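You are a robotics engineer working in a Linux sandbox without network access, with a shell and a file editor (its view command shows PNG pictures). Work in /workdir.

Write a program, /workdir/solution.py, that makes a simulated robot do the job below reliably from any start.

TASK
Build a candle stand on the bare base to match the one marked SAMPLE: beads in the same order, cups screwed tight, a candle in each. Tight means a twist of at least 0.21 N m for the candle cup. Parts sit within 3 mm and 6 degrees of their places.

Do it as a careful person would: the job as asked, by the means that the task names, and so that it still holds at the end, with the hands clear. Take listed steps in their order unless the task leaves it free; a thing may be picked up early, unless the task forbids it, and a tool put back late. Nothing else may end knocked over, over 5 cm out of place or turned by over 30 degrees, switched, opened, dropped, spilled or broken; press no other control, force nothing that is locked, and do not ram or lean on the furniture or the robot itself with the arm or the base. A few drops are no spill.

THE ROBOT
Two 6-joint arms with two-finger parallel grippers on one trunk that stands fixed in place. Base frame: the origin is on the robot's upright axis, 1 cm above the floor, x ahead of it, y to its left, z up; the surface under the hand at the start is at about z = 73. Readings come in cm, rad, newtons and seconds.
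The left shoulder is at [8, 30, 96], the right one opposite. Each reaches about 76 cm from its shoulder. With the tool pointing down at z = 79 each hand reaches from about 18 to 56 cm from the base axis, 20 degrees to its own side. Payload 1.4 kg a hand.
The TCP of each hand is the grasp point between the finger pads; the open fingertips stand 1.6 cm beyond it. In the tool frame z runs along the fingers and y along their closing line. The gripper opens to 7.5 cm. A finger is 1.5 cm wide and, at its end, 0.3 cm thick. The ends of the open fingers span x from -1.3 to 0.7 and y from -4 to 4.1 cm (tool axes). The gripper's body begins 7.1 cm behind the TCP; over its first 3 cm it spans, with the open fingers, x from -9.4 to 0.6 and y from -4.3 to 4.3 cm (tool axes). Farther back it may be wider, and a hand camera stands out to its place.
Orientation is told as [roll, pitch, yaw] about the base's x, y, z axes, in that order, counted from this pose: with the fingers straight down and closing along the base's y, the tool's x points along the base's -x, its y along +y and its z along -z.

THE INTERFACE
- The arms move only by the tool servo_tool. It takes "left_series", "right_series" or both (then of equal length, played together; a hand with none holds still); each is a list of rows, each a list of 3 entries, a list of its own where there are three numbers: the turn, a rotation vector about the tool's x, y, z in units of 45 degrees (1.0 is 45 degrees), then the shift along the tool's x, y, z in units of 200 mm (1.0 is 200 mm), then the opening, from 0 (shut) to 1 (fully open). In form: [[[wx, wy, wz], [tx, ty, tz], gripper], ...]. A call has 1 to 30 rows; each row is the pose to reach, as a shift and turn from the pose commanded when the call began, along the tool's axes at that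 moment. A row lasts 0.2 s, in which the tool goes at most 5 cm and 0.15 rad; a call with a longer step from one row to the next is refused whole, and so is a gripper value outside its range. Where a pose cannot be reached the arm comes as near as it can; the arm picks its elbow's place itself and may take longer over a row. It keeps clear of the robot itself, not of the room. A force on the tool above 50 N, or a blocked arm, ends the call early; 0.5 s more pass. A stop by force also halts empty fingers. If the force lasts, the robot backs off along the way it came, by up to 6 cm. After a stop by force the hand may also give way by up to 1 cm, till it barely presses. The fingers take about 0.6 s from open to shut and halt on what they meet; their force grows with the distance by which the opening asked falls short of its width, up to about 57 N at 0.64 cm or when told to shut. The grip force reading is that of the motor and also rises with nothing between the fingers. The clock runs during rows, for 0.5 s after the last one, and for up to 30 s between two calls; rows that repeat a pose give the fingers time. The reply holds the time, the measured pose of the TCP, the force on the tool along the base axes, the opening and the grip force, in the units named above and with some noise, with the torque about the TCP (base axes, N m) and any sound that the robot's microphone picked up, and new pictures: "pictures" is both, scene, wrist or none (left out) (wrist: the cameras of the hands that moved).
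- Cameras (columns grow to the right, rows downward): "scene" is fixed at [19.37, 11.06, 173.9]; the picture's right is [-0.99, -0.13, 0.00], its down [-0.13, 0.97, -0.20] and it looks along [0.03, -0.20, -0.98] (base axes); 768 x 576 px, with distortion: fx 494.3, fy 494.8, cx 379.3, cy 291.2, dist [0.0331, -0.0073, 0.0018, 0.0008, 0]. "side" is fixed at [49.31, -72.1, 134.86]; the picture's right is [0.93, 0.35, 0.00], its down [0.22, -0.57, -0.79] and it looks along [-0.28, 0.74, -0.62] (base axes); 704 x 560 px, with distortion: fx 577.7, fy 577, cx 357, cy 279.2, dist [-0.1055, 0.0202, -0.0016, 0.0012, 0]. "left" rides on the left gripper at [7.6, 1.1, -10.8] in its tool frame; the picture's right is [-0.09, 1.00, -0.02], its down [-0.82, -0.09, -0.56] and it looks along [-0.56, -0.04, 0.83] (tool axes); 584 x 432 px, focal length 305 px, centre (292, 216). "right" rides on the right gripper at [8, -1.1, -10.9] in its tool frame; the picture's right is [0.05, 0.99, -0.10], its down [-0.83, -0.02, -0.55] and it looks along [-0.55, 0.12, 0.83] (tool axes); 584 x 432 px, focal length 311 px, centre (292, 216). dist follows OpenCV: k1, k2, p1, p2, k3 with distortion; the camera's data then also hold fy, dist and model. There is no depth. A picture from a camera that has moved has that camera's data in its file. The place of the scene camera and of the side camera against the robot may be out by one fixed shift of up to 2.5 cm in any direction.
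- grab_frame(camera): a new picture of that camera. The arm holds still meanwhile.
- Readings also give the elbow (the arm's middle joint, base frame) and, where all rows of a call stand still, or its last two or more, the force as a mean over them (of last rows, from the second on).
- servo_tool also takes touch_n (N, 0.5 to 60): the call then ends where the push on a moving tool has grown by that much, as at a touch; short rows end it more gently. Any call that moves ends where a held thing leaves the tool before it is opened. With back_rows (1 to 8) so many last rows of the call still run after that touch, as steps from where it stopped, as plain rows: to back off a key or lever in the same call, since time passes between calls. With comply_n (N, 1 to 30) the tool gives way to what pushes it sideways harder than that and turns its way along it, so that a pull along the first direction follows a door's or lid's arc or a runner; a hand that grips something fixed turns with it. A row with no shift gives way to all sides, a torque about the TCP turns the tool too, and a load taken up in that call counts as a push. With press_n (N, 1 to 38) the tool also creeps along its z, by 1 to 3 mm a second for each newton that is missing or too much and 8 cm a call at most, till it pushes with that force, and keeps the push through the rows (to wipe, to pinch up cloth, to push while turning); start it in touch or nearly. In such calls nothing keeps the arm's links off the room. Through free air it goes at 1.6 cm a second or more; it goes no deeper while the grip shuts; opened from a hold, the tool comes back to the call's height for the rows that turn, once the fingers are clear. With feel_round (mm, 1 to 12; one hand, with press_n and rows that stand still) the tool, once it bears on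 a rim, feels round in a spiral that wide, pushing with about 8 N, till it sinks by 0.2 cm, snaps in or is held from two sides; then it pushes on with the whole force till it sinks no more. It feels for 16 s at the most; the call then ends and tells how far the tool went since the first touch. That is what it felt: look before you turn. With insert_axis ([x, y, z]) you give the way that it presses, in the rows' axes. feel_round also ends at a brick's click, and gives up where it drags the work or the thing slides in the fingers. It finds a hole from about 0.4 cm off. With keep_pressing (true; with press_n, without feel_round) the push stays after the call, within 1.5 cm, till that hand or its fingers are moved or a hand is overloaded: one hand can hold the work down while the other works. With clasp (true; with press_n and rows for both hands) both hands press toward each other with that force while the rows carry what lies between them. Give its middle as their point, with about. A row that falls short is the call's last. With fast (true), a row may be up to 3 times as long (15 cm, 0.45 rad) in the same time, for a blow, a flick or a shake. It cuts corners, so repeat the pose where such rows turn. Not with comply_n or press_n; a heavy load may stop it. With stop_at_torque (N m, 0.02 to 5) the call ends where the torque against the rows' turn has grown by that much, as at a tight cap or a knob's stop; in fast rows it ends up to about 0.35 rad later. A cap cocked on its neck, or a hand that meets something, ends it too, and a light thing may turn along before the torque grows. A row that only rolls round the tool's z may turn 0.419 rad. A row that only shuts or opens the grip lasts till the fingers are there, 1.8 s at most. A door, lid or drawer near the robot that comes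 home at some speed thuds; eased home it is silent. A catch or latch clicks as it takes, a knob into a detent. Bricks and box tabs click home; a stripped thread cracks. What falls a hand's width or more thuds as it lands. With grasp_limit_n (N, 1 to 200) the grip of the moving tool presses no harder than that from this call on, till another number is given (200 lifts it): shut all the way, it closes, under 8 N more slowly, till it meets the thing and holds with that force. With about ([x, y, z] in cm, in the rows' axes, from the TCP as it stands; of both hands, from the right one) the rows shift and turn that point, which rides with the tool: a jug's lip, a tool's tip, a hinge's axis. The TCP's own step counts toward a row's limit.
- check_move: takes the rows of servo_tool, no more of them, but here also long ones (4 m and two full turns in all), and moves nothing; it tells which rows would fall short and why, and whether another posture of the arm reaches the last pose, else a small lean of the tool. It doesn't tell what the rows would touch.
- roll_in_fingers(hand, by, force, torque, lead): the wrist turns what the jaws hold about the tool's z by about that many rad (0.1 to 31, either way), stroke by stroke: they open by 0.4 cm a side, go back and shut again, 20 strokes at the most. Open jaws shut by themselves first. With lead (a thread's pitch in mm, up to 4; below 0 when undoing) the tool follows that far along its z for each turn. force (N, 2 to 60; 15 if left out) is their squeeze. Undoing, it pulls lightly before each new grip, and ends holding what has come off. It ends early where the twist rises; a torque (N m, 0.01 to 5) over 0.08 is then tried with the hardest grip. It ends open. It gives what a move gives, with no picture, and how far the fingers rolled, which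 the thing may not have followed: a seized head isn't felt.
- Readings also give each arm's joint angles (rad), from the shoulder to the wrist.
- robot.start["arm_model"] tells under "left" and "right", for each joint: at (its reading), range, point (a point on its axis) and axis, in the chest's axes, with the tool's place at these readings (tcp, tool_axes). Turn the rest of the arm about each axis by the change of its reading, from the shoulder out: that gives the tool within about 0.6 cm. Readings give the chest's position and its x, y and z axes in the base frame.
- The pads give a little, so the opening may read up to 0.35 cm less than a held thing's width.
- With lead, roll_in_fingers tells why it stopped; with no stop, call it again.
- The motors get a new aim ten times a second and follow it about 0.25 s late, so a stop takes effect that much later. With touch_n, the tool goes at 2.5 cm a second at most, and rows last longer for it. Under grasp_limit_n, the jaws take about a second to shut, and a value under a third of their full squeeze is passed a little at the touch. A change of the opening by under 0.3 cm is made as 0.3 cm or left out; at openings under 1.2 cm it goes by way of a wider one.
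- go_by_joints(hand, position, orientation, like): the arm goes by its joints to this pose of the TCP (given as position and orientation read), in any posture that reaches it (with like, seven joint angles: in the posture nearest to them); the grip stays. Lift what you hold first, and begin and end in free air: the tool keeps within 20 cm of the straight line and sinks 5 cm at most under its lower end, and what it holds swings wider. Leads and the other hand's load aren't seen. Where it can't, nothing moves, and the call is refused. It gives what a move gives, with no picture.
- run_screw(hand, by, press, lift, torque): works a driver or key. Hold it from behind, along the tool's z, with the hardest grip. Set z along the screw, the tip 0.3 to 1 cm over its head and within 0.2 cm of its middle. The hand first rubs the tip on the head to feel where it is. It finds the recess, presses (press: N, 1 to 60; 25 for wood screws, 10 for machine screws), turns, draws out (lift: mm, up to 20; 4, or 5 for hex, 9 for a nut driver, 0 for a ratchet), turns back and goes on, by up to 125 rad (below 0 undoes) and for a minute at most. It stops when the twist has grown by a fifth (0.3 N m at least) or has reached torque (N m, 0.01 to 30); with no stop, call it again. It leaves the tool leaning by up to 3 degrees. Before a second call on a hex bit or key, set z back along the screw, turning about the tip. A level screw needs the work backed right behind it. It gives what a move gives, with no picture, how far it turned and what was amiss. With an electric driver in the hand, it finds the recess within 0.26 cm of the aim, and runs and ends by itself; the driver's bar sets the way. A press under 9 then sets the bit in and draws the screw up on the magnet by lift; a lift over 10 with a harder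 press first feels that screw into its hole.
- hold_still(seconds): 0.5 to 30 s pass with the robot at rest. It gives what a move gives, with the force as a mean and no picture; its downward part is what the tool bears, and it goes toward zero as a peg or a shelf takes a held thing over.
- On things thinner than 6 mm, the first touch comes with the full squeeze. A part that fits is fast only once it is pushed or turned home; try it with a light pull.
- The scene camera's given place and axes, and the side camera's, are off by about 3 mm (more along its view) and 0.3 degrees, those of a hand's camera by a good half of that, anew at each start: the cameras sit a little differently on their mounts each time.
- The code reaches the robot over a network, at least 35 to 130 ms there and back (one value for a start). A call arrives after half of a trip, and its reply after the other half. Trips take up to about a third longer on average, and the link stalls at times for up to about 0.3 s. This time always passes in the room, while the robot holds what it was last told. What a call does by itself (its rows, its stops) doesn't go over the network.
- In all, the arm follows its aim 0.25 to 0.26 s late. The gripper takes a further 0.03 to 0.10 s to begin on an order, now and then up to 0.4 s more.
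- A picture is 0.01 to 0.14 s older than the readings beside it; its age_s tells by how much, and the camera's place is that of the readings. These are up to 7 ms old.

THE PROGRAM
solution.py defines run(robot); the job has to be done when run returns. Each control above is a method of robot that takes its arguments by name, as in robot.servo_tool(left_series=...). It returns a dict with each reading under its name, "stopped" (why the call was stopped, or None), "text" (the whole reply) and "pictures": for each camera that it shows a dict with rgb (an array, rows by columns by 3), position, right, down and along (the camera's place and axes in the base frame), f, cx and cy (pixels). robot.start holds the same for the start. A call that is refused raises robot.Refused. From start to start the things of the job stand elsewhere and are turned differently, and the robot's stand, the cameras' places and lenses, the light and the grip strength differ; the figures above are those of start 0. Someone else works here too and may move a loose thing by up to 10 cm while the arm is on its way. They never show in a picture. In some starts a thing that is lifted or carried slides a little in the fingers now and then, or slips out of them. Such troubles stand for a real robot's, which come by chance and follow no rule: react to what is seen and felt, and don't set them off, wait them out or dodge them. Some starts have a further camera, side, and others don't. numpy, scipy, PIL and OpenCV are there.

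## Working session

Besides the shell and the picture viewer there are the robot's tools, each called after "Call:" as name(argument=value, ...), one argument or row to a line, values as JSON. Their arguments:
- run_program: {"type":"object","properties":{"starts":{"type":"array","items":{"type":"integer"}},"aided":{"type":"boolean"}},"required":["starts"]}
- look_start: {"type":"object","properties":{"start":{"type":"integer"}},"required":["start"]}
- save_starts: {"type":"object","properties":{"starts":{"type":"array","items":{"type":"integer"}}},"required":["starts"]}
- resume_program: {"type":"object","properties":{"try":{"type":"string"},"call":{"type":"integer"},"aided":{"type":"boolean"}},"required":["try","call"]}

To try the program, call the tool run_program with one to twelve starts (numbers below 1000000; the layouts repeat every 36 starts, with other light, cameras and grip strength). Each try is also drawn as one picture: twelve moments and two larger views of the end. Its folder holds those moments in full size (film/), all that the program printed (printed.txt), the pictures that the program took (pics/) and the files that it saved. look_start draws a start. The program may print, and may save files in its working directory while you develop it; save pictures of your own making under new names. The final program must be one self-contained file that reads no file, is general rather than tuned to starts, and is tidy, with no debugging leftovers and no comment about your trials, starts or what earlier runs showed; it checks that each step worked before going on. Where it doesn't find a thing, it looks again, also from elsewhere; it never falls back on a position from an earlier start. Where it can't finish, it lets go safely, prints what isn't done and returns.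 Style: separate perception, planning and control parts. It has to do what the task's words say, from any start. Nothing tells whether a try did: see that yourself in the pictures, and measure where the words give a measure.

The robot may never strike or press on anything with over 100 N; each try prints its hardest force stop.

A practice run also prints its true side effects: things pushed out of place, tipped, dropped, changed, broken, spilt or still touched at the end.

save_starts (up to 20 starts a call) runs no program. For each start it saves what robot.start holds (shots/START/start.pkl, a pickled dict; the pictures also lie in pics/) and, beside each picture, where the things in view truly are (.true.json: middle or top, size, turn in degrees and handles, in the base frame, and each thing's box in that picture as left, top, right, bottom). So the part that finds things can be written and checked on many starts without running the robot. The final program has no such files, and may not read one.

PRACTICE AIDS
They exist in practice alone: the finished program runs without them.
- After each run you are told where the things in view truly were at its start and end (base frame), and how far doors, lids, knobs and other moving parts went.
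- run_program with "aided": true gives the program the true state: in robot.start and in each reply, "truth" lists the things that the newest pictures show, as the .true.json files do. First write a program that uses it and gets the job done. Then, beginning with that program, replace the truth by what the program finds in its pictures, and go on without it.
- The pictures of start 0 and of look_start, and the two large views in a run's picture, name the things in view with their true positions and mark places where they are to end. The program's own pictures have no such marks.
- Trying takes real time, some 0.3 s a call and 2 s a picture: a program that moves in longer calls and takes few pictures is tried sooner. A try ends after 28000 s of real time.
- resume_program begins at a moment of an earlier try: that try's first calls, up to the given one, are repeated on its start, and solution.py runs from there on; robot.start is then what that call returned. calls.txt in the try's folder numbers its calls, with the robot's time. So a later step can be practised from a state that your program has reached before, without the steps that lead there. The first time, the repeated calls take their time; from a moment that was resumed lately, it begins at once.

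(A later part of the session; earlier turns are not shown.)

```bash
cd /workdir && cat src/h_job.py
```

```text
class Job:
    """Takes the steps that the stand still needs, and looks again after each setback."""

    # azimuth, distance from the shoulder, height, lean and yaw of each hand for the survey
    OUTLOOKS = ((50, 24, 98, 0, -100), (36, 31, 98, 5, 10), (-15, 21, 98, 0, 100), (-35, 33, 98, 0, 70),
                (-52, 26, 98, 0, 15), (-22, 24, 98, 0, -20), (9, 26, 98, 0, 0), (-18, 34, 98, 5, 5),
                (-48, 38, 98, 10, 0), (-32, 42, 98, 18, 10), (-28, 50, 101, 24, -45), (-2, 50, 101, 24, 0),
                (22, 44, 98, 15, -10), (13, 36, 98, 6, -10), (4, 32, 98, 0, -70))
    PATIENCE = 5  # setbacks without any progress
    MOST_STEPS = 70  # between two surveys

    def __init__(self, robot):
        self.body, self.troubles = Body(robot), (Setback, robot.Refused)
        self.scene = Scene(self.body.chains, 74.0)
        self.planners = {hand: ArmPlanner(hand, self.scene, self.body.mounts[hand]) for hand in HANDS}
        self.arms = {hand: Arm(self.body, self.planners[hand]) for hand in HANDS}
        self.wanted = self.builder = self.active = None
        self.surveys = 0
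        self.tight = set()  # rods whose cups are tight
        self.offered = None  # (rod, kind, surveys so far) of a part on its way to a rod, till it is seen there

    def use(self, hand):
        """The arm of that hand, once the other one is out of the way."""
        if self.active and self.active.hand != hand:
            self.active.travel(self.active.planner.rest)
        self.active = self.arms.get(hand)
        return self.active

    def loaded(self):
        """An arm that holds a part, or None."""
        return next((arm for arm in self.arms.values() if arm.load), None)

    def clear_hands(self):
        for arm in self.arms.values():
            arm.withdraw(97)
        for arm in self.arms.values():
            arm.go_to_rest()
        self.active = None

    def look_around(self):
        """Views of the whole table from both hands, from somewhat different places each time."""
        self.clear_hands()
        views, change = [], (0, 1, -1)[self.surveys % 3]
        self.surveys += 1
        for arm in self.arms.values():
            for azimuth, distance, height, lean, yaw in self.OUTLOOKS:
                goal = arm.planner.polar(azimuth + 4 * change, distance, height, lean, yaw + 12 * change)
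                arm.move(arm.planner.swing(arm.pose, goal), step=3.8, opening=None if arm.load else FULL_OPENING)
                views.append(arm.snap())
                arm.hide_hand(views[-1])
            arm.go_to_rest()
        return views

    def survey(self):
        scene, views = self.scene, self.look_around()
        if self.wanted is None:
            scene.calibrate(views)
            scene.survey(views)
            beads = scene.read_sample(views)
            if not all(itertools.chain(*beads)):
                raise Setback("the sample's beads couldn't all be seen")
            self.wanted = [stack + ["cup", "candle"] for stack in beads]
            scene.calibration.keep_scale()
        else:
            needed = [step for _, step in self.steps_left() if step in SHAPES]
            if self.loaded() and self.loaded().load.kind in needed:
                needed.remove(self.loaded().load.kind)
            scene.survey(views, needed)
        probe('survey', self)  #DBG

    def put_aside(self, arm):
        """Stands a part that is still in the hand on a free place, to take it afresh."""
        scene, planner = self.scene, arm.planner
        near = Part(arm.load.kind, Spot(planner.polar(-10, 35, 0).p[:2]))
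        for place in free_places(planner, planner, near)[::3]:
            if planner.placing(arm.load, place, opening_for(near.kind, scene.scale), scene.posts()):
                return self.use(arm.hand).put(place)
        raise Setback(f"there is no room to put the {near.kind} down")

    def fetch(self, part, planner, keep_off=None):
        plan = plan_fetch(self.planners, planner, part, keep_off)
        if plan is None:
            raise Setback(f"no hand can get at the {part.kind}")
        part.spot.yaw = plan.yaw
        log('FETCH', part.kind, part.tilt, plan.tilt, plan.hand, part.spot.xy, plan.place, 'lean %.0f' % (np.arccos(min(1, -plan.grasp.R[2, 2])) / DEG))  #DBG
        self.use(plan.hand).pick(part, plan.grasp)
        self.active.put(plan.place, plan.tilt)

    def site_base(self):
        """Has the base stand where one arm can work on all of its rods."""
        scene = self.scene
        for planner, site in base_sites(self.planners)[:30]:
            if site is scene.base:
                self.builder = Builder(self.arms[planner.hand])
                return
            if plan_base_move(self.planners, site):
                for part in [part for part in scene.parts if plate_distance(site, part.spot.xy) < 3.3]:
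                    self.fetch(part, planner, site)
                hand, grasp = plan_base_move(self.planners, site)
                log('BASE', hand, scene.base, site, 'lean %.0f' % (np.arccos(min(1, -grasp.R[2, 2])) / DEG))  #DBG
                self.use(hand).move_base(grasp, site)
                return
        raise Setback("the base can't be brought within reach")

    def steps_left(self):
        """(rod, step) still to do: beads, cups, then candles, the middle rod last."""
        steps = []
        for rod in (0, 2, 1):
            kinds = self.wanted[rod][len(self.scene.stacks[rod]):]
            steps += [(rod, step) for step in kinds[:-1] + ["tighten"] * (rod not in self.tight) + kinds[-1:]]
        return sorted(steps, key=lambda step: (step[1] == "candle", step[1] in ("cup", "tighten")))

    def candidates(self, kind):
        """The loose parts of a kind, the nearest first; faint ones only if they are needed."""
        needed = sum(step == kind for _, step in self.steps_left())
        parts = sorted((part for part in self.scene.parts if part.kind == kind), key=lambda part: -part.score)
        return sorted(parts[:needed] + [part for part in parts[needed:] if part.score > 0.5],
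                      key=lambda part: self.builder.planner.distance(part.spot.xy))

    def add_part(self, rod, kind):
        """Sets a part on the rod, or brings one within the builder's reach."""
        planner, parts = self.builder.planner, self.candidates(kind)
        if not parts:
            raise Setback(f"no {kind} was found")
        for part in parts:
            if grasp := plan_grasp(planner, part):
                break
        else:
            return self.fetch(parts[0], planner)
        log('ADD', rod, kind, planner.hand, part.spot.xy, 't %.0f' % self.body.reading['t'])  #DBG
        self.use(planner.hand).pick(part, grasp)
        self.offered = rod, kind, self.surveys
        if kind == "cup":
            self.builder.start_cup(rod)
        else:
            self.builder.stack(rod)

    def check_offered(self):
        rod, kind, surveys = self.offered
        self.use(self.builder.arm.hand)
        seen, self.offered = self.builder.is_on(rod, kind), None
        if seen:
            self.scene.stacks[rod].append(kind)
        elif surveys == self.surveys:
            raise Setback(f"the {kind} isn't on its rod")

    def tighten(self, rod):
        self.use(self.builder.arm.hand)
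        self.builder.tighten(rod)
        self.tight.add(rod)
        self.builder.sight_base(1.0, rod)

    def take_step(self):
        """Does the next thing that is to be done. Returns False when there is none."""
        probe('step', self)  #DBG
        if self.loaded():
            self.offered = None
            self.put_aside(self.loaded())
        elif self.offered:
            self.check_offered()
        elif not self.builder:
            self.site_base()
        elif not self.steps_left():
            return False
        elif self.steps_left()[0][1] == "tighten":
            self.tighten(self.steps_left()[0][0])
        else:
            self.add_part(*self.steps_left()[0])
        return True

    def run(self):
        setbacks = collections.Counter()
        while max(setbacks.values(), default=0) < self.PATIENCE:
            try:
                self.survey()
                if all(self.take_step() for _ in range(self.MOST_STEPS)):
                    raise Setback("the work makes no headway")
                break
            except self.troubles as setback:
                print(f"Looking again: {setback}.")
                log('SETBACK', setback)  #DBG
                setbacks[len(self.tight) + sum(map(len, self.scene.stacks))] += 1
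        self.finish()

    def finish(self):
        """Leaves the hands empty and clear of the work, and tells what isn't done."""
        for _ in range(3):
            with contextlib.suppress(*self.troubles):
                self.clear_hands()
                if not self.loaded():
                    break
                self.put_aside(self.loaded())
        if self.wanted is None:
            print("Not done: nothing was built, as the base and the sample could not be made out.")
        elif self.steps_left():
            print("Not done: " + ", ".join(f"{step} (rod {rod + 1})" for rod, step in self.steps_left()) + ".")
        else:
            print("Done: the stand matches the sample.")
        log('LEFT', self.wanted and self.steps_left())  #DBG


def run(robot):
    Job(robot).run()
```

```bash
cd /workdir && cat src/e_planning.py src/f_motion.py
```

```text
# ======================================================================================
# Planning
# ======================================================================================

BUILD_REACH = 47.0  # how far from its shoulder a hand takes a part with the fingers straight down
ROD_REACH = (46.0, 43.0, 46.0)  # the same for the work on each rod
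NEAREST = 17.0
LONGEST_PASS = 6.6  # how far a bead can be led down a rod before the rod's tip nears the gripper's body

# height of the grip on the part, and how far beyond the TCP that point lies between the pads
GRIP_POINTS = {"crystal": (1.06, 0.75), "pearl": (1.06, 0.75), "metal": (1.06, 0.75),
               "cup": (1.8, 0.35), "candle": (4.5, 0.4), "base": (ROD_TIPS[1] - 2.2, 0.4)}
SQUEEZES = {"crystal": 25, "pearl": 25, "metal": 25, "cup": 30, "candle": 30}  # N


@functools.lru_cache(maxsize=8)
def finger_balls(opening):
    """Points (x, y, z, radius 0) on the fingers, in the tool frame."""
    profile = ((1.6, -0.6), (0.6, -1.2), (-0.4, -2.0), (-1.5, -3.0), (-2.6, -4.0), (-4.3, -6.5), (-5.4, -10.0))
    return np.array([(x, side * (opening / 2 + y), z, 0.0) for z, back in profile
                     for x in np.linspace(back, 0.55, int(2.6 - 0.7 * back))
                     for y in (0.0, 0.3 + 0.38 * (1.6 - z)) for side in (-1, 1)])


def body_balls(mount):
    """Balls (x, y, z, radius) round the gripper's body, its camera and the wrist, in the tool frame."""
    balls = [(x, y, -7.6, 2.0) for x in (-0.8, -3.2, -5.6, -8.0) for y in (-3.4, 0.0, 3.4)]
    balls += [(-9.4, y, -6.0, 0.9) for y in (-3.4, 3.4)]
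    balls += [(-4.4, 0.0, z, 3.6) for z in (-11.0, -14.0, -17.0)] + [(x, 0.0, -12.4, 1.0) for x in (1.0, 3.0, 5.0)]
    return np.array(balls + [np.r_[mount.to_world([x, 0.0, -1.2]), 1.55] for x in (-0.9, 0.9)])


def load_balls(kind, scale):
    """Balls round a carried thing, in its own frame."""
    if kind == "base":
        return scale * np.array([(x, y, 0.8, 0.8) for x in np.linspace(-11, 11, 12) for y in np.linspace(-3.3, 3.3, 4)])
    shape = SHAPES[kind]
    rim = shape.radius * heading(np.arange(8) * np.pi / 4)
    return scale * np.array([(x, y, z, 0.0) for x, y, _ in rim for z in (0.0, shape.height)])


def gap_to_posts(balls, posts):
    """The least distance between any ball and any post."""
    near = np.all((posts[:, :2] > balls[:, :2].min(0) - 9) & (posts[:, :2] < balls[:, :2].max(0) + 9), axis=1)
    if not near.any():
        return 9.0
    beside = cdist(balls[:, :2], posts[near, :2]) - posts[near, 2]
    above = balls[:, 2:3] - posts[near, 3]
    gaps = np.hypot(np.maximum(beside, 0), np.maximum(above, 0)) + np.minimum(np.maximum(beside, above), 0)
    return np.min(gaps - balls[:, 3:])


@dataclass
class Load:
    """What a hand holds, and its pose in the tool frame."""
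    kind: str
    pose: Pose
    gauged: bool = False  # whether its size in a picture has gone into that pose

    def laid(self, scale, tilt):
        """A stand-in for the load that stands upright just when the load rests at that tilt."""
        if not tilt:
            return self
        lie = Lying(SHAPES[self.kind], 0.0, tilt).pose
        return Load(self.kind, self.pose @ Pose(lie.R, scale * lie.p).inverse())


class ArmPlanner:
    """Chooses poses and routes for one arm. Poses are true ones unless they are called told."""

    def __init__(self, hand, scene, mount):
        self.hand, self.scene = hand, scene
        self.chain = scene.calibration.chains[hand]
        self.body, self.eye = body_balls(mount), mount.p
        self.outward = 1 if hand == "left" else -1
        self.rest = self.polar(30, 24, 99)

    def told(self, pose):
        return self.scene.calibration.told_pose(self.hand, pose)

    def distance(self, points):
        return norm(np.asarray(points)[..., :2] - self.chain.shoulder[:2])

    def azimuth(self, point):
        return bearing(np.asarray(point)[:2] - self.chain.shoulder[:2])

    def polar(self, azimuth, distance, height, lean=0, yaw=0):
        """A pose told from the shoulder; its angles are degrees away from the other arm."""
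        azimuth, yaw = self.outward * DEG * np.array([azimuth, azimuth + yaw])
        place = self.chain.shoulder * [1, 1, 0] + distance * heading(azimuth) + height * UP
        return Pose(attitude(yaw, lean * DEG, azimuth), place)

    def reaches(self, pose, rise=0.0, slack=0.7):
        """Whether the arm gets to the pose, and to that much above it, with some reach to spare."""
        if self.chain.inverse(pose)[1] < -2.5:
            return False
        told = self.told(pose)
        return (self.chain.reaches(told, slack) and self.chain.reaches(told.shifted(rise * UP), 0.7 * slack)
                and self.gap_to_trunk(told) > 0.8 and self.sees_past_shelf(pose))

    def gap_to_trunk(self, told):
        """How far the hand stays from the arm's own foot and from the shelf that it stands on."""
        balls = np.vstack([self.body, finger_balls(6.0)])
        points = told.to_world(balls[:, :3])
        shelf = np.max((points - self.chain.shelf)[:, ::2], axis=1)
        return np.min(np.minimum(shelf, self.distance(points) - 7.0) - balls[:, 3])

    def sees_past_shelf(self, pose):
        """Whether the hand's camera has the fingertips in view at this pose."""
        eye, tips = pose.to_world([self.eye, [2.0, 0.0, 1.6]]) - self.chain.shelf
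        return tips[2] > 0 or eye[0] * tips[2] < tips[0] * eye[2] or eye[0] > 0

    def drawn_in(self, pose, slack=0.7, margin=0.06):
        """The pose, brought toward the shoulder as far as the arm needs."""
        inward = -heading(self.azimuth(pose.p))
        for pull in np.arange(0, 15, 0.25):
            if self.chain.reaches(pose.shifted(pull * inward), slack, margin):
                return pose.shifted(pull * inward)
        return self.chain.forward(self.chain.within_limits(self.chain.inverse(pose)[0], margin + 0.02))[0]

    def hover(self, grasp, rise):
        """A pose that far above a grasp. Near the end of its reach the hand leans out to get there."""
        axis = heading(self.azimuth(grasp.p) - np.pi / 2)
        for lean in range(0, 19, 2):
            pose = Pose(turn(lean * DEG * axis) @ grasp.R, grasp.p + rise * UP)
            if self.chain.reaches(self.told(pose), 0.5, 0.06):
                return pose
        return self.drawn_in(pose)

    def swing(self, start, goal, step=3.5):
        """Poses, a row apart, along an arc about the shoulder."""
        axis = self.chain.shoulder * [1, 1, 0]
        ends = []
        for pose in (start, goal):
            back = turn(-self.azimuth(pose.p) * UP)
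            ends.append(np.r_[self.azimuth(pose.p), turn_vector(back @ pose.R @ TOOL_DOWN), back @ (pose.p - axis)])
        change = ends[1] - ends[0]
        length = np.hypot(change[0] * max(ends[0][4], ends[1][4]), norm(change[4:]))
        count = int(max(length / step, (abs(change[0]) + norm(change[1:4])) / 0.125)) + 1
        return [Pose(turn(v[0] * UP), axis) @ Pose(turn(v[1:4]) @ TOOL_DOWN, v[4:])
                for v in np.linspace(*ends, count + 1)[1:]]

    def clearance(self, poses, opening, posts, load=None):
        """The least room that the arm and its load have at these poses."""
        on_tool = [self.body, finger_balls(opening)]
        if load:
            balls = load_balls(load.kind, self.scene.scale)
            on_tool.append(np.c_[load.pose.to_world(balls[:, :3]), balls[:, 3]])
        on_tool, least = np.vstack(on_tool), 9.0
        for pose in poses:
            joints = self.chain.forward(self.chain.inverse(pose)[0])[2]
            links = np.vstack([np.linspace(joints[2], joints[3], 7), joints[4]])
            balls = np.vstack([np.c_[pose.to_world(on_tool[:, :3]), on_tool[:, 3]], np.c_[links, np.full(8, 4.0)]])
            over_table = np.min((balls[:, 2] - balls[:, 3])[:len(self.body)]) - self.scene.table
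            least = min(least, gap_to_posts(balls, posts), over_table + 0.4)
        return least

    def route(self, start, goal, opening, load=None):
        """The two ends of the lowest swing from over the start to over the goal that is clear."""
        posts, rated = self.scene.posts(), []
        for height in np.arange(min(start.p[2], goal.p[2], self.scene.table + 27), self.scene.table + 28, 1.5):
            ends = [self.drawn_in(pose.shifted(max(height - pose.p[2], 0) * UP)) for pose in (start, goal)]
            rated.append((self.clearance([ends[0]] + self.swing(*ends, step=2.0), opening, posts, load), ends))
            if rated[-1][0] > 1.8:
                break
        return max(rated, key=lambda pair: pair[0])[1]

    def outlook(self, point, height=20.0):
        """A pose from which the camera has a point of the table well in view."""
        azimuth = self.azimuth(point)
        for lean, short in ((0, 5), (0, 9), (10, 12), (18, 16), (18, 22), (18, 30)):
            distance = max(self.distance(point) - short, 20)
            pose = self.polar(self.outward * azimuth / DEG, distance, self.scene.table + height, lean)
            if self.reaches(pose, rise=1.0):
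                break
        return pose

    def grip_pose(self, kind, foot, yaw, lean, stretch=0.0):
        """With stretch (0 to 1), the grip moves out to the very ends of the fingers."""
        height, depth = GRIP_POINTS[kind]
        if stretch:
            depth += stretch * (1.4 + 0.35 * SHAPES[kind].radius - depth)
        axes = attitude(yaw, lean)
        return Pose(axes, foot + self.scene.scale * height * UP - axes @ [-0.1, 0.0, depth])

    def grasps(self, kind, foot, opening, posts, leans, stretch=0.0):
        """Poses from which an upright thing can be taken, the best first."""
        rated = []
        for lean in leans:
            for yaw in np.arange(-105, 106, 15) if lean < 15 else np.arange(-50, 51, 10):
                pose = self.grip_pose(kind, foot, self.azimuth(foot) + yaw * DEG, lean * DEG, stretch)
                if self.reaches(pose, 2.0, 0.25 if stretch else 0.7):
                    room = self.clearance([pose, pose.shifted(2.5 * UP)], opening, posts)
                    if room > 0.25:
                        eyes = pose.to_world(self.eye) + np.outer((0, 7), UP)
                        hidden = sum(not in_plain_sight(eye, foot, GRIP_POINTS[kind][0], posts) for eye in eyes)
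                        rated.append((abs(lean) / 10 + abs(yaw) / 100 + hidden - 3 * min(room, 1.2), room, pose))
            if any(room > 0.9 for _, room, _ in rated):
                break
        return [pose for _, _, pose in sorted(rated, key=lambda entry: entry[0])]

    def lying_grasps(self, part, posts, righting):
        """Poses from which a lying part can be taken across its axis, the best first.

        For righting it by some degrees, the hand leans one way so that the turn leaves it leaning the other.
        """
        scene, (height, depth) = self.scene, GRIP_POINTS[part.kind]
        point = scene.pose_of(part).to_world(scene.scale * height * UP)
        point[2] = max(point[2], scene.table + 1.35)
        opening, rated = opening_for(part.kind, scene.scale), []
        if righting:
            choices = [(0, -share * righting) for share in (0.39, 0.34, 0.3, 0.26)]
            choices += [(180, share * righting) for share in (0.61, 0.57, 0.52, 0.48)]
        else:
            slants = (0, 22, -22) if part.kind == "candle" else (0, 22, -22, 45, -45, 90, 68, -68)
            choices = [(end + slant, lean) for slant in slants for lean in (0, 8, 16, 30, 45) for end in (0, 180)]
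        for yaw, lean in choices:
            axes = attitude(part.spot.yaw + yaw * DEG, lean * DEG)
            pose = Pose(axes, point - axes @ [-0.1, 0.0, max(depth, 0.55)])
            if self.reaches(pose, 2.0):
                if (room := self.clearance([pose, pose.shifted(2.5 * UP)], opening, posts)) > 0.3:
                    rated.append((len(rated) / 10 - min(room, 0.8), pose))
        return [pose for _, pose in sorted(rated, key=lambda pair: pair[0])]

    def placings(self, load, foot, yaws):
        """Tool poses, by the yaw from the azimuth in degrees, that stand the load upright on foot.

        The load is tipped where the hand would otherwise come lower than its foot.
        """
        heights = load.pose.to_local(self.body[:, :3])[:, 2] - self.body[:, 3]
        tip = np.clip(-heights.min() / 12, 0.0, 1.0)
        up = turn([0.0, -np.sign(self.body[np.argmin(heights), 0]) * np.arcsin(tip), 0.0]) @ load.pose.R[:, 2]
        foot = foot + 0.8 * tip * SHAPES[load.kind].radius * UP
        ahead = unit(np.cross([0.0, 1.0, 0.0], up))
        level = np.array([ahead, np.cross(up, ahead), up])
        axes = {yaw: turn((self.azimuth(foot) + yaw * DEG) * UP) @ level for yaw in yaws}
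        return {yaw: Pose(R, foot - R @ load.pose.p) for yaw, R in axes.items()}

    def placing(self, load, foot, opening, posts, rise=2.0):
        """The best tool pose that stands the load upright on foot, or None."""
        rated = []
        for yaw, pose in self.placings(load, foot, np.arange(-105, 106, 15)).items():
            if self.reaches(pose, rise):
                if (room := self.clearance([pose, pose.shifted(rise * UP)], opening, posts)) > 0.25:
                    rated.append((min(room, 1.8) - abs(yaw) / 200, pose))
        return max(rated, key=lambda pair: pair[0], default=(0, None))[1]

    def _room_on_rod(self, load, rod, yaws):
        """The hand's room at each yaw while it sets the load on a rod; below 0 if out of reach."""
        scene = self.scene
        level = ROD_BEADS[rod] if load.kind == "cup" else len(scene.stacks[rod])
        mouth, seat = scene.on_stand(scene.base, [mouth_of(rod, level), seat_of(rod, level)])
        way, posts = min(mouth[2] - seat[2], LONGEST_PASS), scene.posts([rod])
        posts = posts[posts[:, 3] > scene.table + 1.1 * PLATE[2]]
        opening, rooms = opening_for(load.kind, scene.scale), []
        for pose in self.placings(load, mouth, yaws).values():
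            q, seated = self.chain.inverse(self.told(pose))[0], pose.shifted(-way * UP)
            lowest = self.chain.forward(q + 38 * self.chain.give(q))[0] if load.kind == "cup" else seated
            within = self.reaches(pose, 0.5 if load.kind == "cup" else 2.5, 0.4) and self.gap_to_trunk(lowest) > 1.0
            rooms.append(self.clearance([pose, seated], opening, posts) if within else -9.0)
        return np.array(rooms)

    def stacking_yaw(self, load, rod):
        yaws = np.arange(-90, 91, 15)
        return yaws[np.argmax(np.minimum(self._room_on_rod(load, rod, yaws), 2.0) - np.abs(yaws) / 100)]

    def stroke_range(self, load, rod):
        """The first and last yaw of the longest turn that the hand can give a cup."""
        yaws = np.arange(100, -101, -10)
        runs = ndimage.label(self._room_on_rod(load, rod, yaws) > 1.0)[0]
        longest = yaws[runs == 1 + np.argmax(np.bincount(runs, minlength=2)[1:])]
        return (longest[0], longest[-1]) if len(longest) > 4 else None


def opening_for(kind, scale):
    """The opening at which the fingers pass round a thing."""
    return 3.0 if kind == "base" else 2 * scale * SHAPES[kind].radius + 1.9


def plan_grasp(planner, part, leans=(0,), stretch=0.0):
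    scene = planner.scene
    if part.lying:
        return None
    return next(iter(planner.grasps(part.kind, scene.foot(part.spot), opening_for(part.kind, scene.scale),
                                    scene.posts([part]), leans, stretch)), None)


def free_places(builder, helper, part, keep_off=None):
    """Points on the bare table where the builder can take a part from above, the best first."""
    scene = builder.scene
    cells, room = scene.map.cells[::4, ::4].reshape(-1, 2), scene.room[::4, ::4].ravel()
    usable = (room > 3.0) & (builder.distance(cells) < BUILD_REACH - 1.5) & (builder.distance(cells) > NEAREST)
    usable &= (cells[:, 0] > builder.chain.shelf[0] + 6.5) & (norm(cells - part.spot.xy) > 1.5)
    if keep_off:
        usable &= plate_distance(keep_off, cells) > 4.5
    cells, posts = cells[usable], scene.posts([part])
    space = np.min(cdist(cells, posts[:, :2]) - posts[:, 2] - 0.15 * (posts[:, 3] - scene.table), axis=1)
    cost = (norm(cells - part.spot.xy) + 1.5 * np.maximum(helper.distance(cells) - 50, 0)
            - 8 * np.minimum(space, 5.0) - 3 * np.minimum(room[usable], 6.0))
    order = np.argsort(cost)
    return [np.r_[xy, scene.table] for xy in cells[order][space[order] > 2.8]]


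def ways_to_take(helpers, part, posts):
    """Yields (helper, grasp, the part as it is taken, the tilt at which it is put down), the best first."""
    if not part.lying:
        leans = (0, 10, -12, -25, 20, 28, 35, 42, 48, 52, 55, 57, 59)
        for stretch, helper, first in itertools.product((0.0, 0.25, 0.5, 0.75, 1.0), helpers, (0, 4, 6)):
            if grasp := plan_grasp(helper, part, leans[first:], stretch):
                yield helper, grasp, part, 0
        return
    alike = 180 if part.kind in BEAD_TINTS else 30 if part.tilt == 180 else 360
    for righting, helper, end in itertools.product((min(part.tilt, 90), 0), helpers, range(0, 360, alike)):
        same = replace(part, spot=Spot(part.spot.xy, part.spot.yaw + end * DEG))
        for grasp in helper.lying_grasps(same, posts, righting)[:3]:
            yield helper, grasp, same, part.tilt - righting


@dataclass
class Fetch:
    """How a part is moved: the yaw is the one that it is taken by; the tilt is the one that it is left at."""
    hand: str
    grasp: Pose
    yaw: float
    place: np.ndarray
    tilt: int


def plan_fetch(planners, builder, part, keep_off=None):
    """How to stand a part where the builder can take it from above, or None.

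    A lying part that can't be righted where it is gets laid where it can.
    """
    scene = builder.scene
    opening, posts = opening_for(part.kind, scene.scale), scene.posts([part])
    helpers = sorted(planners.values(), key=lambda each: each.distance(part.spot.xy) - 4 * (each is builder))

    def serves(helper, load, place, spare, tilt):
        placing = helper.placing(load, place, opening, posts + [0, 0, spare, 0])
        if not placing:
            return False
        rest = placing @ load.pose
        if not tilt:
            return builder.grasps(part.kind, rest.p, opening, posts, [0])
        laid = Part(part.kind, Spot(rest.p[:2], bearing(rest.R[:, 0])), tilt)
        return any(len(each.lying_grasps(laid, posts + [0, 0, 1, 0], min(tilt, 90))) > 2 for each in helpers)

    for helper, grasp, taken, tilt in ways_to_take(helpers, part, posts):
        load = Load(part.kind, grasp.inverse() @ scene.pose_of(taken)).laid(scene.scale, tilt)
        within = (place for place in free_places(builder, helper, part, keep_off)
                  if any(map(helper.chain.reaches, helper.placings(load, place, (0, 60, -60)).values())))
        leeways = 0.9 * heading(np.arange(4) * np.pi / 2), np.zeros((1, 3))
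        for leeway, place in itertools.product(leeways, itertools.islice(within, 0, 450, 3)):
            if all(serves(helper, load, near, taken.shape.radius * (tilt > 0), tilt) for near in place + leeway):
                return Fetch(helper.hand, grasp, taken.spot.yaw, place, tilt)
    return None


def rods_in_reach(planner, spot, spare=0.0):
    distances = planner.distance(planner.scene.on_stand(spot, ROD_FEET))
    return np.all((distances < np.array(ROD_REACH) - spare) & (distances > NEAREST + 4 + spare))


def base_sites(planners):
    """(builder, spot) for the places at which the base can be worked on, the best first."""
    scene = planners["left"].scene
    rim = plate_outline().points[::4, :2]
    parts = np.array([part.spot.xy for part in scene.parts]).reshape(-1, 2)
    cells, rated = scene.map.cells[::4, ::4].reshape(-1, 2), []
    posts = scene.posts([scene.base])
    tall = posts[posts[:, 3] > scene.table + 9]

    def elbow_room(spot):
        return np.min(cdist(scene.on_stand(spot, ROD_FEET)[:, :2], tall[:, :2]) - tall[:, 2])

    for planner in planners.values():
        fetching = 1.5 * np.sum(planner.distance(parts) > BUILD_REACH)
        if rods_in_reach(planner, scene.base) and elbow_room(scene.base) > 7:
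            rated.append((fetching - 100, planner, scene.base))
        for swing, xy in itertools.product(np.arange(-70, 71, 10), cells[np.abs(planner.distance(cells) - 34) < 8]):
            spot = Spot(xy, scene.base.yaw + swing * DEG)
            if not rods_in_reach(planner, spot, 1.5):
                continue
            room = scene.map.at(scene.room, xy + rim @ turn(spot.yaw * UP)[:2, :2].T).min()
            if room > 0.6 and elbow_room(spot) > 9:
                gaps = plate_distance(spot, parts)
                crowding = 25 * np.sum(gaps < 3.3) + 2 * np.sum(np.clip(5.5 - gaps, 0, 2.2))
                rated.append((fetching + crowding + 0.5 * norm(xy - scene.base.xy) + abs(swing) / 10
                              - 4 * min(room, 3), planner, spot))
    return [entry[1:] for entry in sorted(rated, key=lambda entry: entry[0])]


def plan_base_move(planners, site):
    """(hand, grasp on the middle rod) from which a hand can set the base on the site, or None."""
    scene = planners["left"].scene
    start, end = scene.calibration.frame(scene.base), scene.calibration.frame(site)
    for lean, planner in itertools.product((0, 10, 20, 28, 35, 42, 48), planners.values()):
        for grasp in planner.grasps("base", start.p, opening_for("base", 1), scene.posts([1]), [lean]):
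            if planner.reaches(end @ start.inverse() @ grasp, rise=4.0):
                return planner.hand, grasp
    return None
# ======================================================================================
# Control
# ======================================================================================


class Body:
    """The robot's controls and its latest readings. Poses are as the motors tell them."""

    MOST_ROWS = 30
    SHORTFALL = re.compile(r"row (\d+): [^:]*short by ([\d.]+) cm and ([\d.]+) rad")

    def __init__(self, robot):
        self.robot = robot
        self.reading = dict(robot.start)
        chest = Pose(np.array(self.reading["chest axes"]).T, np.array(self.reading["chest position"]))
        self.chains = {hand: Chain(robot.start["arm_model"][hand], chest) for hand in HANDS}
        self.command = {hand: self.pose(hand) for hand in HANDS}
        self.opening = {hand: self.width(hand) for hand in HANDS}
        self.mounts = {hand: self.pose(hand).inverse() @ camera_pose(robot.start["pictures"][hand])
                       for hand in HANDS}

    def pose(self, hand):
        axes = Rotation.from_euler("xyz", self.reading[f"{hand}_orientation"]).as_matrix()
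        return Pose(axes @ TOOL_DOWN, np.array(self.reading[f"{hand}_position"], float))

    def joints(self, hand):
        return np.array(self.reading[f"{hand}_joint angles"])[JOINTS]

    def width(self, hand):
        return self.reading[f"{hand}_grip_width"]

    def push(self, hand):
        """Upward force on the tool."""
        return self.reading[f"{hand}_force"][2]

    def twist(self, hand):
        """Torque on the tool about the vertical."""
        return self.reading[f"{hand}_wrist_torque"][2]

    def follow(self, hand, poses, opening=None, **options):
        """Commands one pose each 0.2 s. Returns why the robot stopped early, or None."""
        if opening is not None:
            self.opening[hand] = opening
        jaws = float(np.clip(self.opening[hand] / FULL_OPENING, 0, 1))
        for first in range(0, len(poses), self.MOST_ROWS):
            batch = poses[first:first + self.MOST_ROWS]
            steps = [self.command[hand].inverse() @ pose for pose in batch]
            rows = [[(turn_vector(step.R) / (45 * DEG)).tolist(), (step.p / 20).tolist(), jaws]
                    for step in steps]
            reply = self.robot.servo_tool(**{f"{hand}_series": rows}, **options)
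            self.reading.update(reply)
            if reply["stopped"]:
                self.command[hand] = self.pose(hand)
                return reply["stopped"]
            if shortfalls := self.SHORTFALL.findall(reply["text"]):
                row, *short = map(float, shortfalls[-1])
                asked, reached = batch[int(row) - 1], self.pose(hand)
                shares = np.minimum(short / np.maximum(asked.gap(reached), 1e-6), 1)
                self.command[hand] = Pose(asked.toward(reached, shares[1]).R, asked.toward(reached, shares[0]).p)
                return "it fell short"
            self.command[hand] = batch[-1]
        return None

    def go_by_joints(self, hand, pose):
        angles = Rotation.from_matrix(pose.R @ TOOL_DOWN).as_euler("xyz")
        like = np.insert(self.chains[hand].inverse(pose)[0], 2, 0.0)
        reply = self.robot.go_by_joints(hand=hand, position=pose.p.tolist(), orientation=angles.tolist(),
                                        like=like.tolist())
        self.reading.update(reply)
        self.command[hand] = self.pose(hand) if reply["stopped"] else pose

    def picture(self, hand):
        return self.robot.grab_frame(camera=hand)["pictures"][hand]
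```

```bash
cd /workdir && cat dev/live.py dev/build.py dev/slips.py dev/resume.txt dev/ed.py; cat solution.py; ls runs | tail -20
```

```text
import sys; sys.path.insert(0,'/workdir/dev')
from harness import *
S=load('built.py')
from S import *
View.__getstate__=lambda s:{k:v for k,v in s.__dict__.items() if k not in('rgb','clear')}
def job_for(r):
    '''a fresh job, or the checkpoint named in /workdir/dev/resume.txt'''
    if not r.start['t']: return Job(r)
    run,n,*more=[l for l in open('/workdir/dev/resume.txt') if 'start%d '%startno() in l][-1].split(); j=pickle.load(open('/workdir/runs/%s/ck%s.pkl'%(run,n),'rb')); j.body.robot=r; r.n=int(n)
    j.troubles=(Setback,r.Refused)
    for p in j.planners.values(): p.rest=p.polar(30,24,99)
    if not more: j.survey=lambda:j.__dict__.pop('survey')
    return j
def main(robot,body=None):
    r=Rec(robot); vf=open('views.pkl','wb'); prev={}
    def probe(what,*a):
        if what=='look':
            arm,v,scores=a; sc=arm.scene
            low=['%s%s %.2f'%(p.kind[:3],np.round(p.spot.xy).astype(int),s) for p,s in scores.items() if p is not sc.base and s is not None and s<.3]
            b=scores.get(sc.base)
            P('   look #%d'%r.n,'base',b if b is None else '%.2f'%b,'n',sum(s is not None for s in scores.values()),'play',v.true_tool.p-sc.calibration.true_pose(arm.hand,v.tool).p,'tb %.2f sc %.3f'%(sc.table,sc.scale),*low)
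            pickle.dump(dict(n=r.n,hand=arm.hand,pose=v.pose,true_tool=v.true_tool,load=arm.load,table=sc.table,scale=sc.scale,base=sc.base,sample=sc.sample,stacks=sc.stacks,parts=sc.parts,fn=[f.name for f in traceback.extract_stack()[-5:-1]]),vf); vf.flush()
        if what=='cup':
            w=a[1]; h=w.arm.hand; T=r.last.get('truth') or []; T=T['things'] if isinstance(T,dict) else T
            c=min([t for t in T if 'cup' in t['name']],key=lambda t:norm(w.arm.pose.p-t['centre']),default=None); b=[t for t in T if 'bare' in t['name']]
            P('   cup #%d'%r.n,a[0],'%.0f d %.1f dz %.2f'%(w.angle/DEG,w.depth,w.arm.pose.p[2]-w.start.p[2]),r.last[h+'_force'],r.last[h+'_wrist_torque'][2],*(['T',c['centre'][2],c['yaw'],c['tilt']] if c else []),*([b[0]['centre'][:2],b[0]['yaw'],b[0]['tilt']] if b else []))
        if what=='step':
            j=a[0]; j.body.robot=None; j.troubles=None; rd=j.body.reading; j.body.reading={k:v for k,v in rd.items() if k!='pictures'}
            pickle.dump(j,open('ck%d.pkl'%r.n,'wb')); j.body.robot=r; j.troubles=(Setback,r.Refused); P('step #%d'%r.n)
        if what=='survey':
            j=a[0]; sc=j.scene
            P('SURVEY #%d'%r.n,len(sc.parts),' '.join('%s%.2f'%(p.kind[:2],p.score)+(' <%d %s>'%(p.spot.yaw/DEG,p.spot.xy) if p.lying else '') for p in sc.parts),'/'.join(''.join((k or '?')[0] for k in w) for w in j.wanted),'tb %.2f sc %.3f'%(sc.table,sc.scale))
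    S.probe=probe; t=time.time()
    try: (body or (lambda r:job_for(r).run()))(r)
    except Exception: P(traceback.format_exc()[-1500:])
    P('END calls %d t %.0f real %.0f'%(r.n,r.last['t'],time.time()-t))
import sys,re; sys.path.insert(0,'/workdir/dev')
from harness import source
s=source(); open('/workdir/dev/frozen.py','w').write(s)
final=''.join(l for l in s.splitlines(True) if not l.rstrip().endswith('#DBG'))
compile(final,'final','exec'); assert not re.search(r'(?<![.\w])(log|probe)\(',final)
open('/workdir/dev/final.py','w').write(final)
open('/workdir/solution.py','w').write(final if 'final' in sys.argv else open('/workdir/dev/stub.py').read())
print(len(final.splitlines()),'lines; long:',[n+1 for n,l in enumerate(final.splitlines()) if len(l)>120])
import glob,re,sys,numpy as np
rows=[]
for f in sorted(sum([glob.glob('runs/%s/out.txt'%p) for p in sys.argv[1:]],[])):
    catch=[];idle=[];slip={0:[],1:[]};peak=[];prev=None;rod=0
    for l in open(f):
        if m:=re.match(r'ADD (\d) cup',l): rod=int(m.group(1))%2
        m=re.match(r'\s+cup #\d+ (\w+) (\S+) d (\S+) dz \S+ \[(.*?)\] (\S+) T \S+ (\S+) \d+ \[.*?\] (\S+)',l)
        if not m: continue
        what,ang,d,F,tw,cy,by=m.groups(); ang,tw,by,cy=float(ang),float(tw),float(by),float(cy); F=float(F.split(',')[2])
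        if what=='turn':
            if d=='1.0': catch.append(tw)
            elif prev and ang-prev[0]>20: idle.append(tw)
            elif prev and (prev[1]-by+180)%360-180>=2: slip[rod].append(tw)
            else: peak.append(tw)
        prev=ang,by
    if idle: rows.append((np.mean(slip[0]+slip[1] or [9])-np.median(idle),f[5:-8],'catch %.2f idle %.2f'%(np.mean(catch or [0]),np.median(idle)),*['slip%d %.2f n%d'%(k,np.mean(v),len(v)) for k,v in slip.items() if v]))
rows.sort(); print(len(rows))
for r in rows:
    if r[0]<5: print('%.2f'%r[0],*r[1:])
022_start4 225 survey
022_start17 234 survey
022_start18 197 survey
022_start16 180 survey
024_start4 880 survey
028_start31 631 survey
033_start236 512
033_start236 405
033_start245 299
040_start250 331
def sub(f,a,b,c=1):
    f='/workdir/'+f if '/' in f else [x for x in __import__('glob').glob('/workdir/src/%s*.py'%f)][0]
    s=open(f).read(); assert a in s,(f,a); open(f,'w').write(s.replace(a,b,c))
def cut(f,a,b,new):
    f='/workdir/'+f if '/' in f else [x for x in __import__('glob').glob('/workdir/src/%s*.py'%f)][0]
    s=open(f).read(); i=s.index(a); j=s.index(b,i+1) if b else len(s); open(f,'w').write(s[:i]+new+s[j:])
import sys; sys.path.insert(0,'/workdir/dev')
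import live
from live import *
def body(r):
    j=live.job_for(r); j.__dict__.pop('survey'); b=j.builder; arm=b.arm; sc=j.scene; rod=0
    pr=S.probe; S.probe=lambda w,*a: None if w=='cup' else pr(w,*a)
    seat=seat_of(rod,ROD_BEADS[rod]); cup=Load("cup", b.planner.grip_pose("cup", np.zeros(3), 0.0, 0.0).inverse())
    yaw,sweep=b.stroke(cup,rod); P('X yaw',yaw,sweep/DEG)
    arm.travel(b.over(cup, seat, yaw, 3.0), opening_for("cup", sc.scale)); b.sight_base(1.0)
    def tr():
        T=r.last['truth']; T=T['things'] if isinstance(T,dict) else T
        c=min([t for t in T if 'cup' in t['name']],key=lambda t:norm(arm.pose.p-t['centre'])); bb=[t for t in T if 'bare' in t['name']][0]
        return int((c['yaw']-bb['yaw'])%360),int(bb['yaw'])
    def series(w,name,n=6):
        rows=[];t=[tr()]
        for k in range(n):
            w.turn_to(w.angle+3.5*DEG); F=np.array(r.last['left_force']); tz=r.last['left_wrist_torque'][2]
            lever=j.body.pose('left').R@[.044,0,0]
            rows.append((tz,tz+np.cross(lever,F)[2],F[2])); t.append(tr())
        rows=np.array(rows); P('X',name,'F %.0f'%rows[:,2].mean(),'tz',rows[:,0],'%.2f'%rows[1:,0].mean(),'base',t[0][1],t[-1][1])
    def grab(shut=True):
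        arm.settle(b.over(cup, seat, yaw, 0.1), 0.18, 2)
        if shut: arm.set_jaws(0.0)
        return Wrench(arm, sc.on_stand(sc.base, seat), sweep)
    def back(w):
        w.bear_down(0.0); arm.set_jaws(opening_for("cup", sc.scale))
        arm.move([b.over(cup, seat, e, 0.3) for e in np.linspace(yaw - w.angle / DEG, yaw, 12)], spin=0.4, fast=True); b.sight_base(1.0, rod)
    for name,shut in (('air',False),('free',True),('free',True)):
        w=grab(shut)
        for a in (30,75,120,165,186):
            if shut: w.press(18)
            w.turn_to(a*DEG); P('X   at',a,r.last['left_wrist_torque'],r.last['left_force'])
            if shut: w.press(30)
            series(w,name,4)
        back(w)
def run(robot): live.main(robot,body)
034_start236
035_start236
036_start236
037_start236
038_start236
039_start236
040_start236
040_start239
040_start241
040_start242
040_start243
040_start244
040_start246
040_start247
040_start248
040_start249
040_start250
040_start251
041_start250
042_start250
```

```bash
cd /workdir && grep -n -E "cup #|twist|SETBACK|ADD . cup|pull" runs/040_start250/out.txt | head -90 | cut -c1-150
```

```text
293:ADD 0 cup left [24.64 40.61] t 489
316:   cup #326 turn 150 d 1.0 dz -0.08 [2.8, -1.8, 6.4] 0.11 T 82.0 -130.0 0 [41.1, 4.9] 64.0 0
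317:  pull 0.18 0.31
326:   cup #337 press 0 d 0.0 dz -0.41 [3.6, -4.1, 17.9] -0.13 T 82.0 -131.0 0 [41.0, 5.0] 64.0 0
327:   cup #338 turn 200 d 0.0 dz -0.44 [-0.5, -1.3, 18.5] 0.2 T 81.9 30.0 0 [41.1, 5.4] 63.0 0
330:   cup #346 press 0 d 0.0 dz -0.44 [0.3, -2.5, 18.7] 0.0 T 81.9 29.0 0 [41.2, 5.3] 64.0 0
331:   cup #347 turn 200 d 0.0 dz -0.49 [-1.6, -1.4, 20.2] 0.18 T 81.9 -170.0 0 [41.1, 5.8] 63.0 0
334:   cup #355 press 0 d 0.0 dz -0.44 [1.5, -3.0, 19.5] -0.08 T 81.9 -171.0 0 [41.1, 5.8] 63.0 0
335:   cup #356 turn 200 d 0.0 dz -0.49 [-3.7, 2.2, 19.8] 0.16 T 81.8 -10.0 0 [41.4, 6.1] 62.0 0
338:   cup #363 press 0 d 0.0 dz -0.38 [-4.0, 3.0, 16.4] -0.04 T 81.8 -12.0 0 [41.4, 6.1] 62.0 0
339:   cup #364 turn 200 d 0.0 dz -0.45 [-1.8, -0.7, 18.7] 0.16 T 81.8 150.0 1 [41.5, 6.5] 62.0 0
342:   cup #371 press 0 d 0.0 dz -0.40 [0.9, -2.3, 17.6] 0.01 T 81.7 149.0 0 [41.6, 6.5] 62.0 0
343:   cup #372 turn 200 d 0.0 dz -0.47 [2.4, -2.8, 18.3] 0.21 T 81.7 -50.0 0 [41.7, 6.8] 61.0 0
346:   cup #380 press 0 d 0.0 dz -0.47 [2.8, -4.0, 20.0] -0.13 T 81.7 -51.0 0 [41.7, 6.8] 61.0 0
348:   cup #381 stop 7 d 0.0 dz 0.01 [6.0, -5.3, 3.8] -0.14 T 81.7 -58.0 0 [41.6, 6.9] 64.0 0
349:   cup #383 press 7 d 0.0 dz -0.95 [5.4, -3.6, 27.9] -0.15 T 81.7 -58.0 0 [41.3, 7.2] 64.0 0
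350:   cup #384 turn 11 d 0.0 dz -1.20 [-1.3, -0.8, 26.4] 0.28 T 81.7 -59.0 0 [41.3, 7.2] 64.0 0
351:   cup #385 turn 14 d 0.0 dz -1.21 [-3.7, -0.4, 25.9] 0.27 T 81.7 -62.0 0 [41.4, 7.2] 63.0 0
352:   cup #386 turn 18 d 0.0 dz -1.18 [-2.0, 0.8, 26.4] 0.3 T 81.7 -66.0 0 [41.8, 7.0] 60.0 0
353:   cup #387 turn 21 d 0.0 dz -1.21 [-3.5, 2.1, 27.0] 0.3 T 81.7 -69.0 0 [42.3, 6.9] 57.0 0
354:   cup #388 turn 25 d 0.0 dz -0.94 [0.5, -1.4, 27.7] 0.27 T 81.7 -73.0 0 [42.8, 6.6] 54.0 0
355:   cup #389 turn 28 d 0.0 dz -1.14 [-3.9, 1.1, 27.6] 0.43 T 81.7 -76.0 0 [43.0, 6.5] 52.0 0
356:   cup #390 turn 32 d 0.0 dz -1.10 [-1.8, 0.5, 26.9] 0.31 T 81.7 -79.0 0 [43.5, 6.3] 49.0 0
357:  twist 0.20 friction 0.17
361:   cup #398 press 0 d 0.0 dz -0.40 [1.6, -3.2, 19.2] -0.1 T 81.7 -80.0 0 [43.3, 6.4] 48.0 0
363:   cup #399 stop 1 d 0.0 dz -0.01 [6.4, -4.8, 3.0] -0.13 T 81.7 -81.0 0 [43.6, 6.3] 47.0 0
364:   cup #401 press 1 d 0.0 dz -1.01 [3.9, -4.5, 27.7] -0.1 T 81.7 -81.0 0 [43.5, 6.3] 47.0 0
365:   cup #402 turn 5 d 0.0 dz -1.20 [-0.2, -2.1, 27.4] 0.3 T 81.7 -82.0 0 [43.6, 6.3] 46.0 0
366:   cup #403 turn 8 d 0.0 dz -1.16 [1.3, -2.9, 27.4] 0.33 T 81.7 -85.0 0 [44.0, 6.0] 43.0 0
367:   cup #404 turn 12 d 0.0 dz -1.12 [1.1, -1.0, 26.8] 0.17 T 81.7 -89.0 0 [44.4, 5.7] 40.0 0
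368:   cup #405 turn 15 d 0.0 dz -1.17 [-0.6, -0.9, 26.3] 0.35 T 81.7 -92.0 0 [44.7, 5.4] 36.0 0
369:   cup #406 turn 19 d 0.0 dz -1.13 [0.1, -0.5, 27.2] 0.31 T 81.7 -95.0 0 [44.9, 5.1] 33.0 0
370:   cup #407 turn 22 d 0.0 dz -1.14 [-1.8, 0.3, 26.4] 0.33 T 81.7 -99.0 0 [45.2, 4.8] 30.0 0
371:   cup #408 turn 26 d 0.0 dz -1.06 [-1.1, 0.2, 28.1] 0.36 T 81.7 -102.0 0 [45.5, 4.5] 27.0 0
372:  twist 0.18 friction 0.17
374:SETBACK the base turns along before the cup is tight
384:   cup #484 press 0 d 0.0 dz -0.39 [2.0, -3.8, 17.1] -0.05 T 81.7 -103.0 0 [45.4, 4.5] 27.0 0
386:   cup #485 stop 2 d 0.0 dz 0.04 [6.4, -4.6, 3.0] -0.11 T 81.7 -104.0 0 [45.6, 4.3] 25.0 0
387:   cup #488 press 2 d 0.0 dz -1.21 [0.7, -3.5, 29.9] 0.04 T 81.7 -104.0 0 [45.4, 4.5] 25.0 0
388:   cup #489 turn 5 d 0.0 dz -1.22 [-6.3, 0.4, 28.8] 0.47 T 81.7 -106.0 0 [45.6, 4.3] 24.0 0
389:   cup #490 turn 9 d 0.0 dz -1.21 [-1.6, 1.0, 29.2] 0.33 T 81.7 -109.0 0 [45.9, 3.9] 21.0 0
390:   cup #491 turn 12 d 0.0 dz -1.20 [-1.7, 0.7, 29.2] 0.32 T 81.7 -112.0 0 [46.1, 3.5] 18.0 0
391:   cup #492 turn 16 d 0.0 dz -1.20 [-2.1, -1.0, 29.5] 0.35 T 81.7 -116.0 0 [46.3, 3.1] 14.0 0
392:   cup #493 turn 19 d 0.0 dz -1.19 [-2.2, 0.6, 29.6] 0.37 T 81.7 -119.0 0 [46.4, 2.7] 11.0 0
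393:   cup #494 turn 23 d 0.0 dz -1.20 [0.2, -1.4, 28.5] 0.33 T 81.7 -123.0 0 [46.5, 2.3] 8.0 0
394:   cup #495 turn 26 d 0.0 dz -1.21 [-2.6, 0.8, 28.3] 0.44 T 81.7 -126.0 0 [46.6, 1.9] 5.0 0
395:  twist 0.23 friction 0.17
399:   cup #503 press 0 d 0.0 dz -0.40 [-0.2, -1.5, 17.0] 0.05 T 81.7 -126.0 0 [46.5, 2.0] 5.0 0
401:   cup #504 stop 9 d 0.0 dz -0.01 [6.8, -5.0, 2.8] -0.16 T 81.7 -135.0 0 [46.8, 0.7] -4.0 0
402:   cup #507 press 9 d 0.0 dz -1.23 [4.8, -6.0, 30.4] -0.14 T 81.7 -135.0 0 [46.6, 0.8] -4.0 0
403:   cup #508 turn 12 d 0.0 dz -1.26 [-6.1, 1.2, 28.6] 0.47 T 81.7 -136.0 0 [46.6, 0.7] -5.0 0
404:   cup #509 turn 16 d 0.0 dz -1.25 [-1.6, -0.8, 28.9] 0.34 T 81.7 -139.0 0 [46.6, 0.4] -8.0 0
405:   cup #510 turn 19 d 0.0 dz -1.26 [-3.4, 1.2, 29.6] 0.41 T 81.7 -143.0 0 [46.5, 0.0] -11.0 0
406:   cup #511 turn 23 d 0.0 dz -1.25 [-1.7, 0.0, 31.2] 0.49 T 81.7 -146.0 0 [46.5, -0.4] -14.0 0
407:   cup #512 turn 26 d 0.0 dz -1.24 [-2.4, -0.4, 28.9] 0.35 T 81.7 -149.0 0 [46.4, -0.8] -17.0 0
408:   cup #513 turn 30 d 0.0 dz -1.24 [-1.4, -0.4, 30.2] 0.37 T 81.7 -153.0 0 [46.3, -1.2] -21.0 0
409:   cup #514 turn 33 d 0.0 dz -1.25 [-1.2, -0.3, 29.6] 0.37 T 81.7 -156.0 0 [46.2, -1.6] -24.0 0
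410:  twist 0.28 friction 0.17
414:ADD 2 cup left [28.49 18.05] t 894
425:SETBACK there is no room to turn the cup
439:ADD 2 cup left [39.15 23.17] t 1045
449:SETBACK there is no room to turn the cup
462:ADD 2 cup left [39.02 23.25] t 1191
472:SETBACK there is no room to turn the cup
485:ADD 2 cup left [39.29 23.22] t 1335
496:SETBACK there is no room to turn the cup
509:ADD 2 cup left [39.23 23.3 ] t 1485
520:SETBACK there is no room to turn the cup
```

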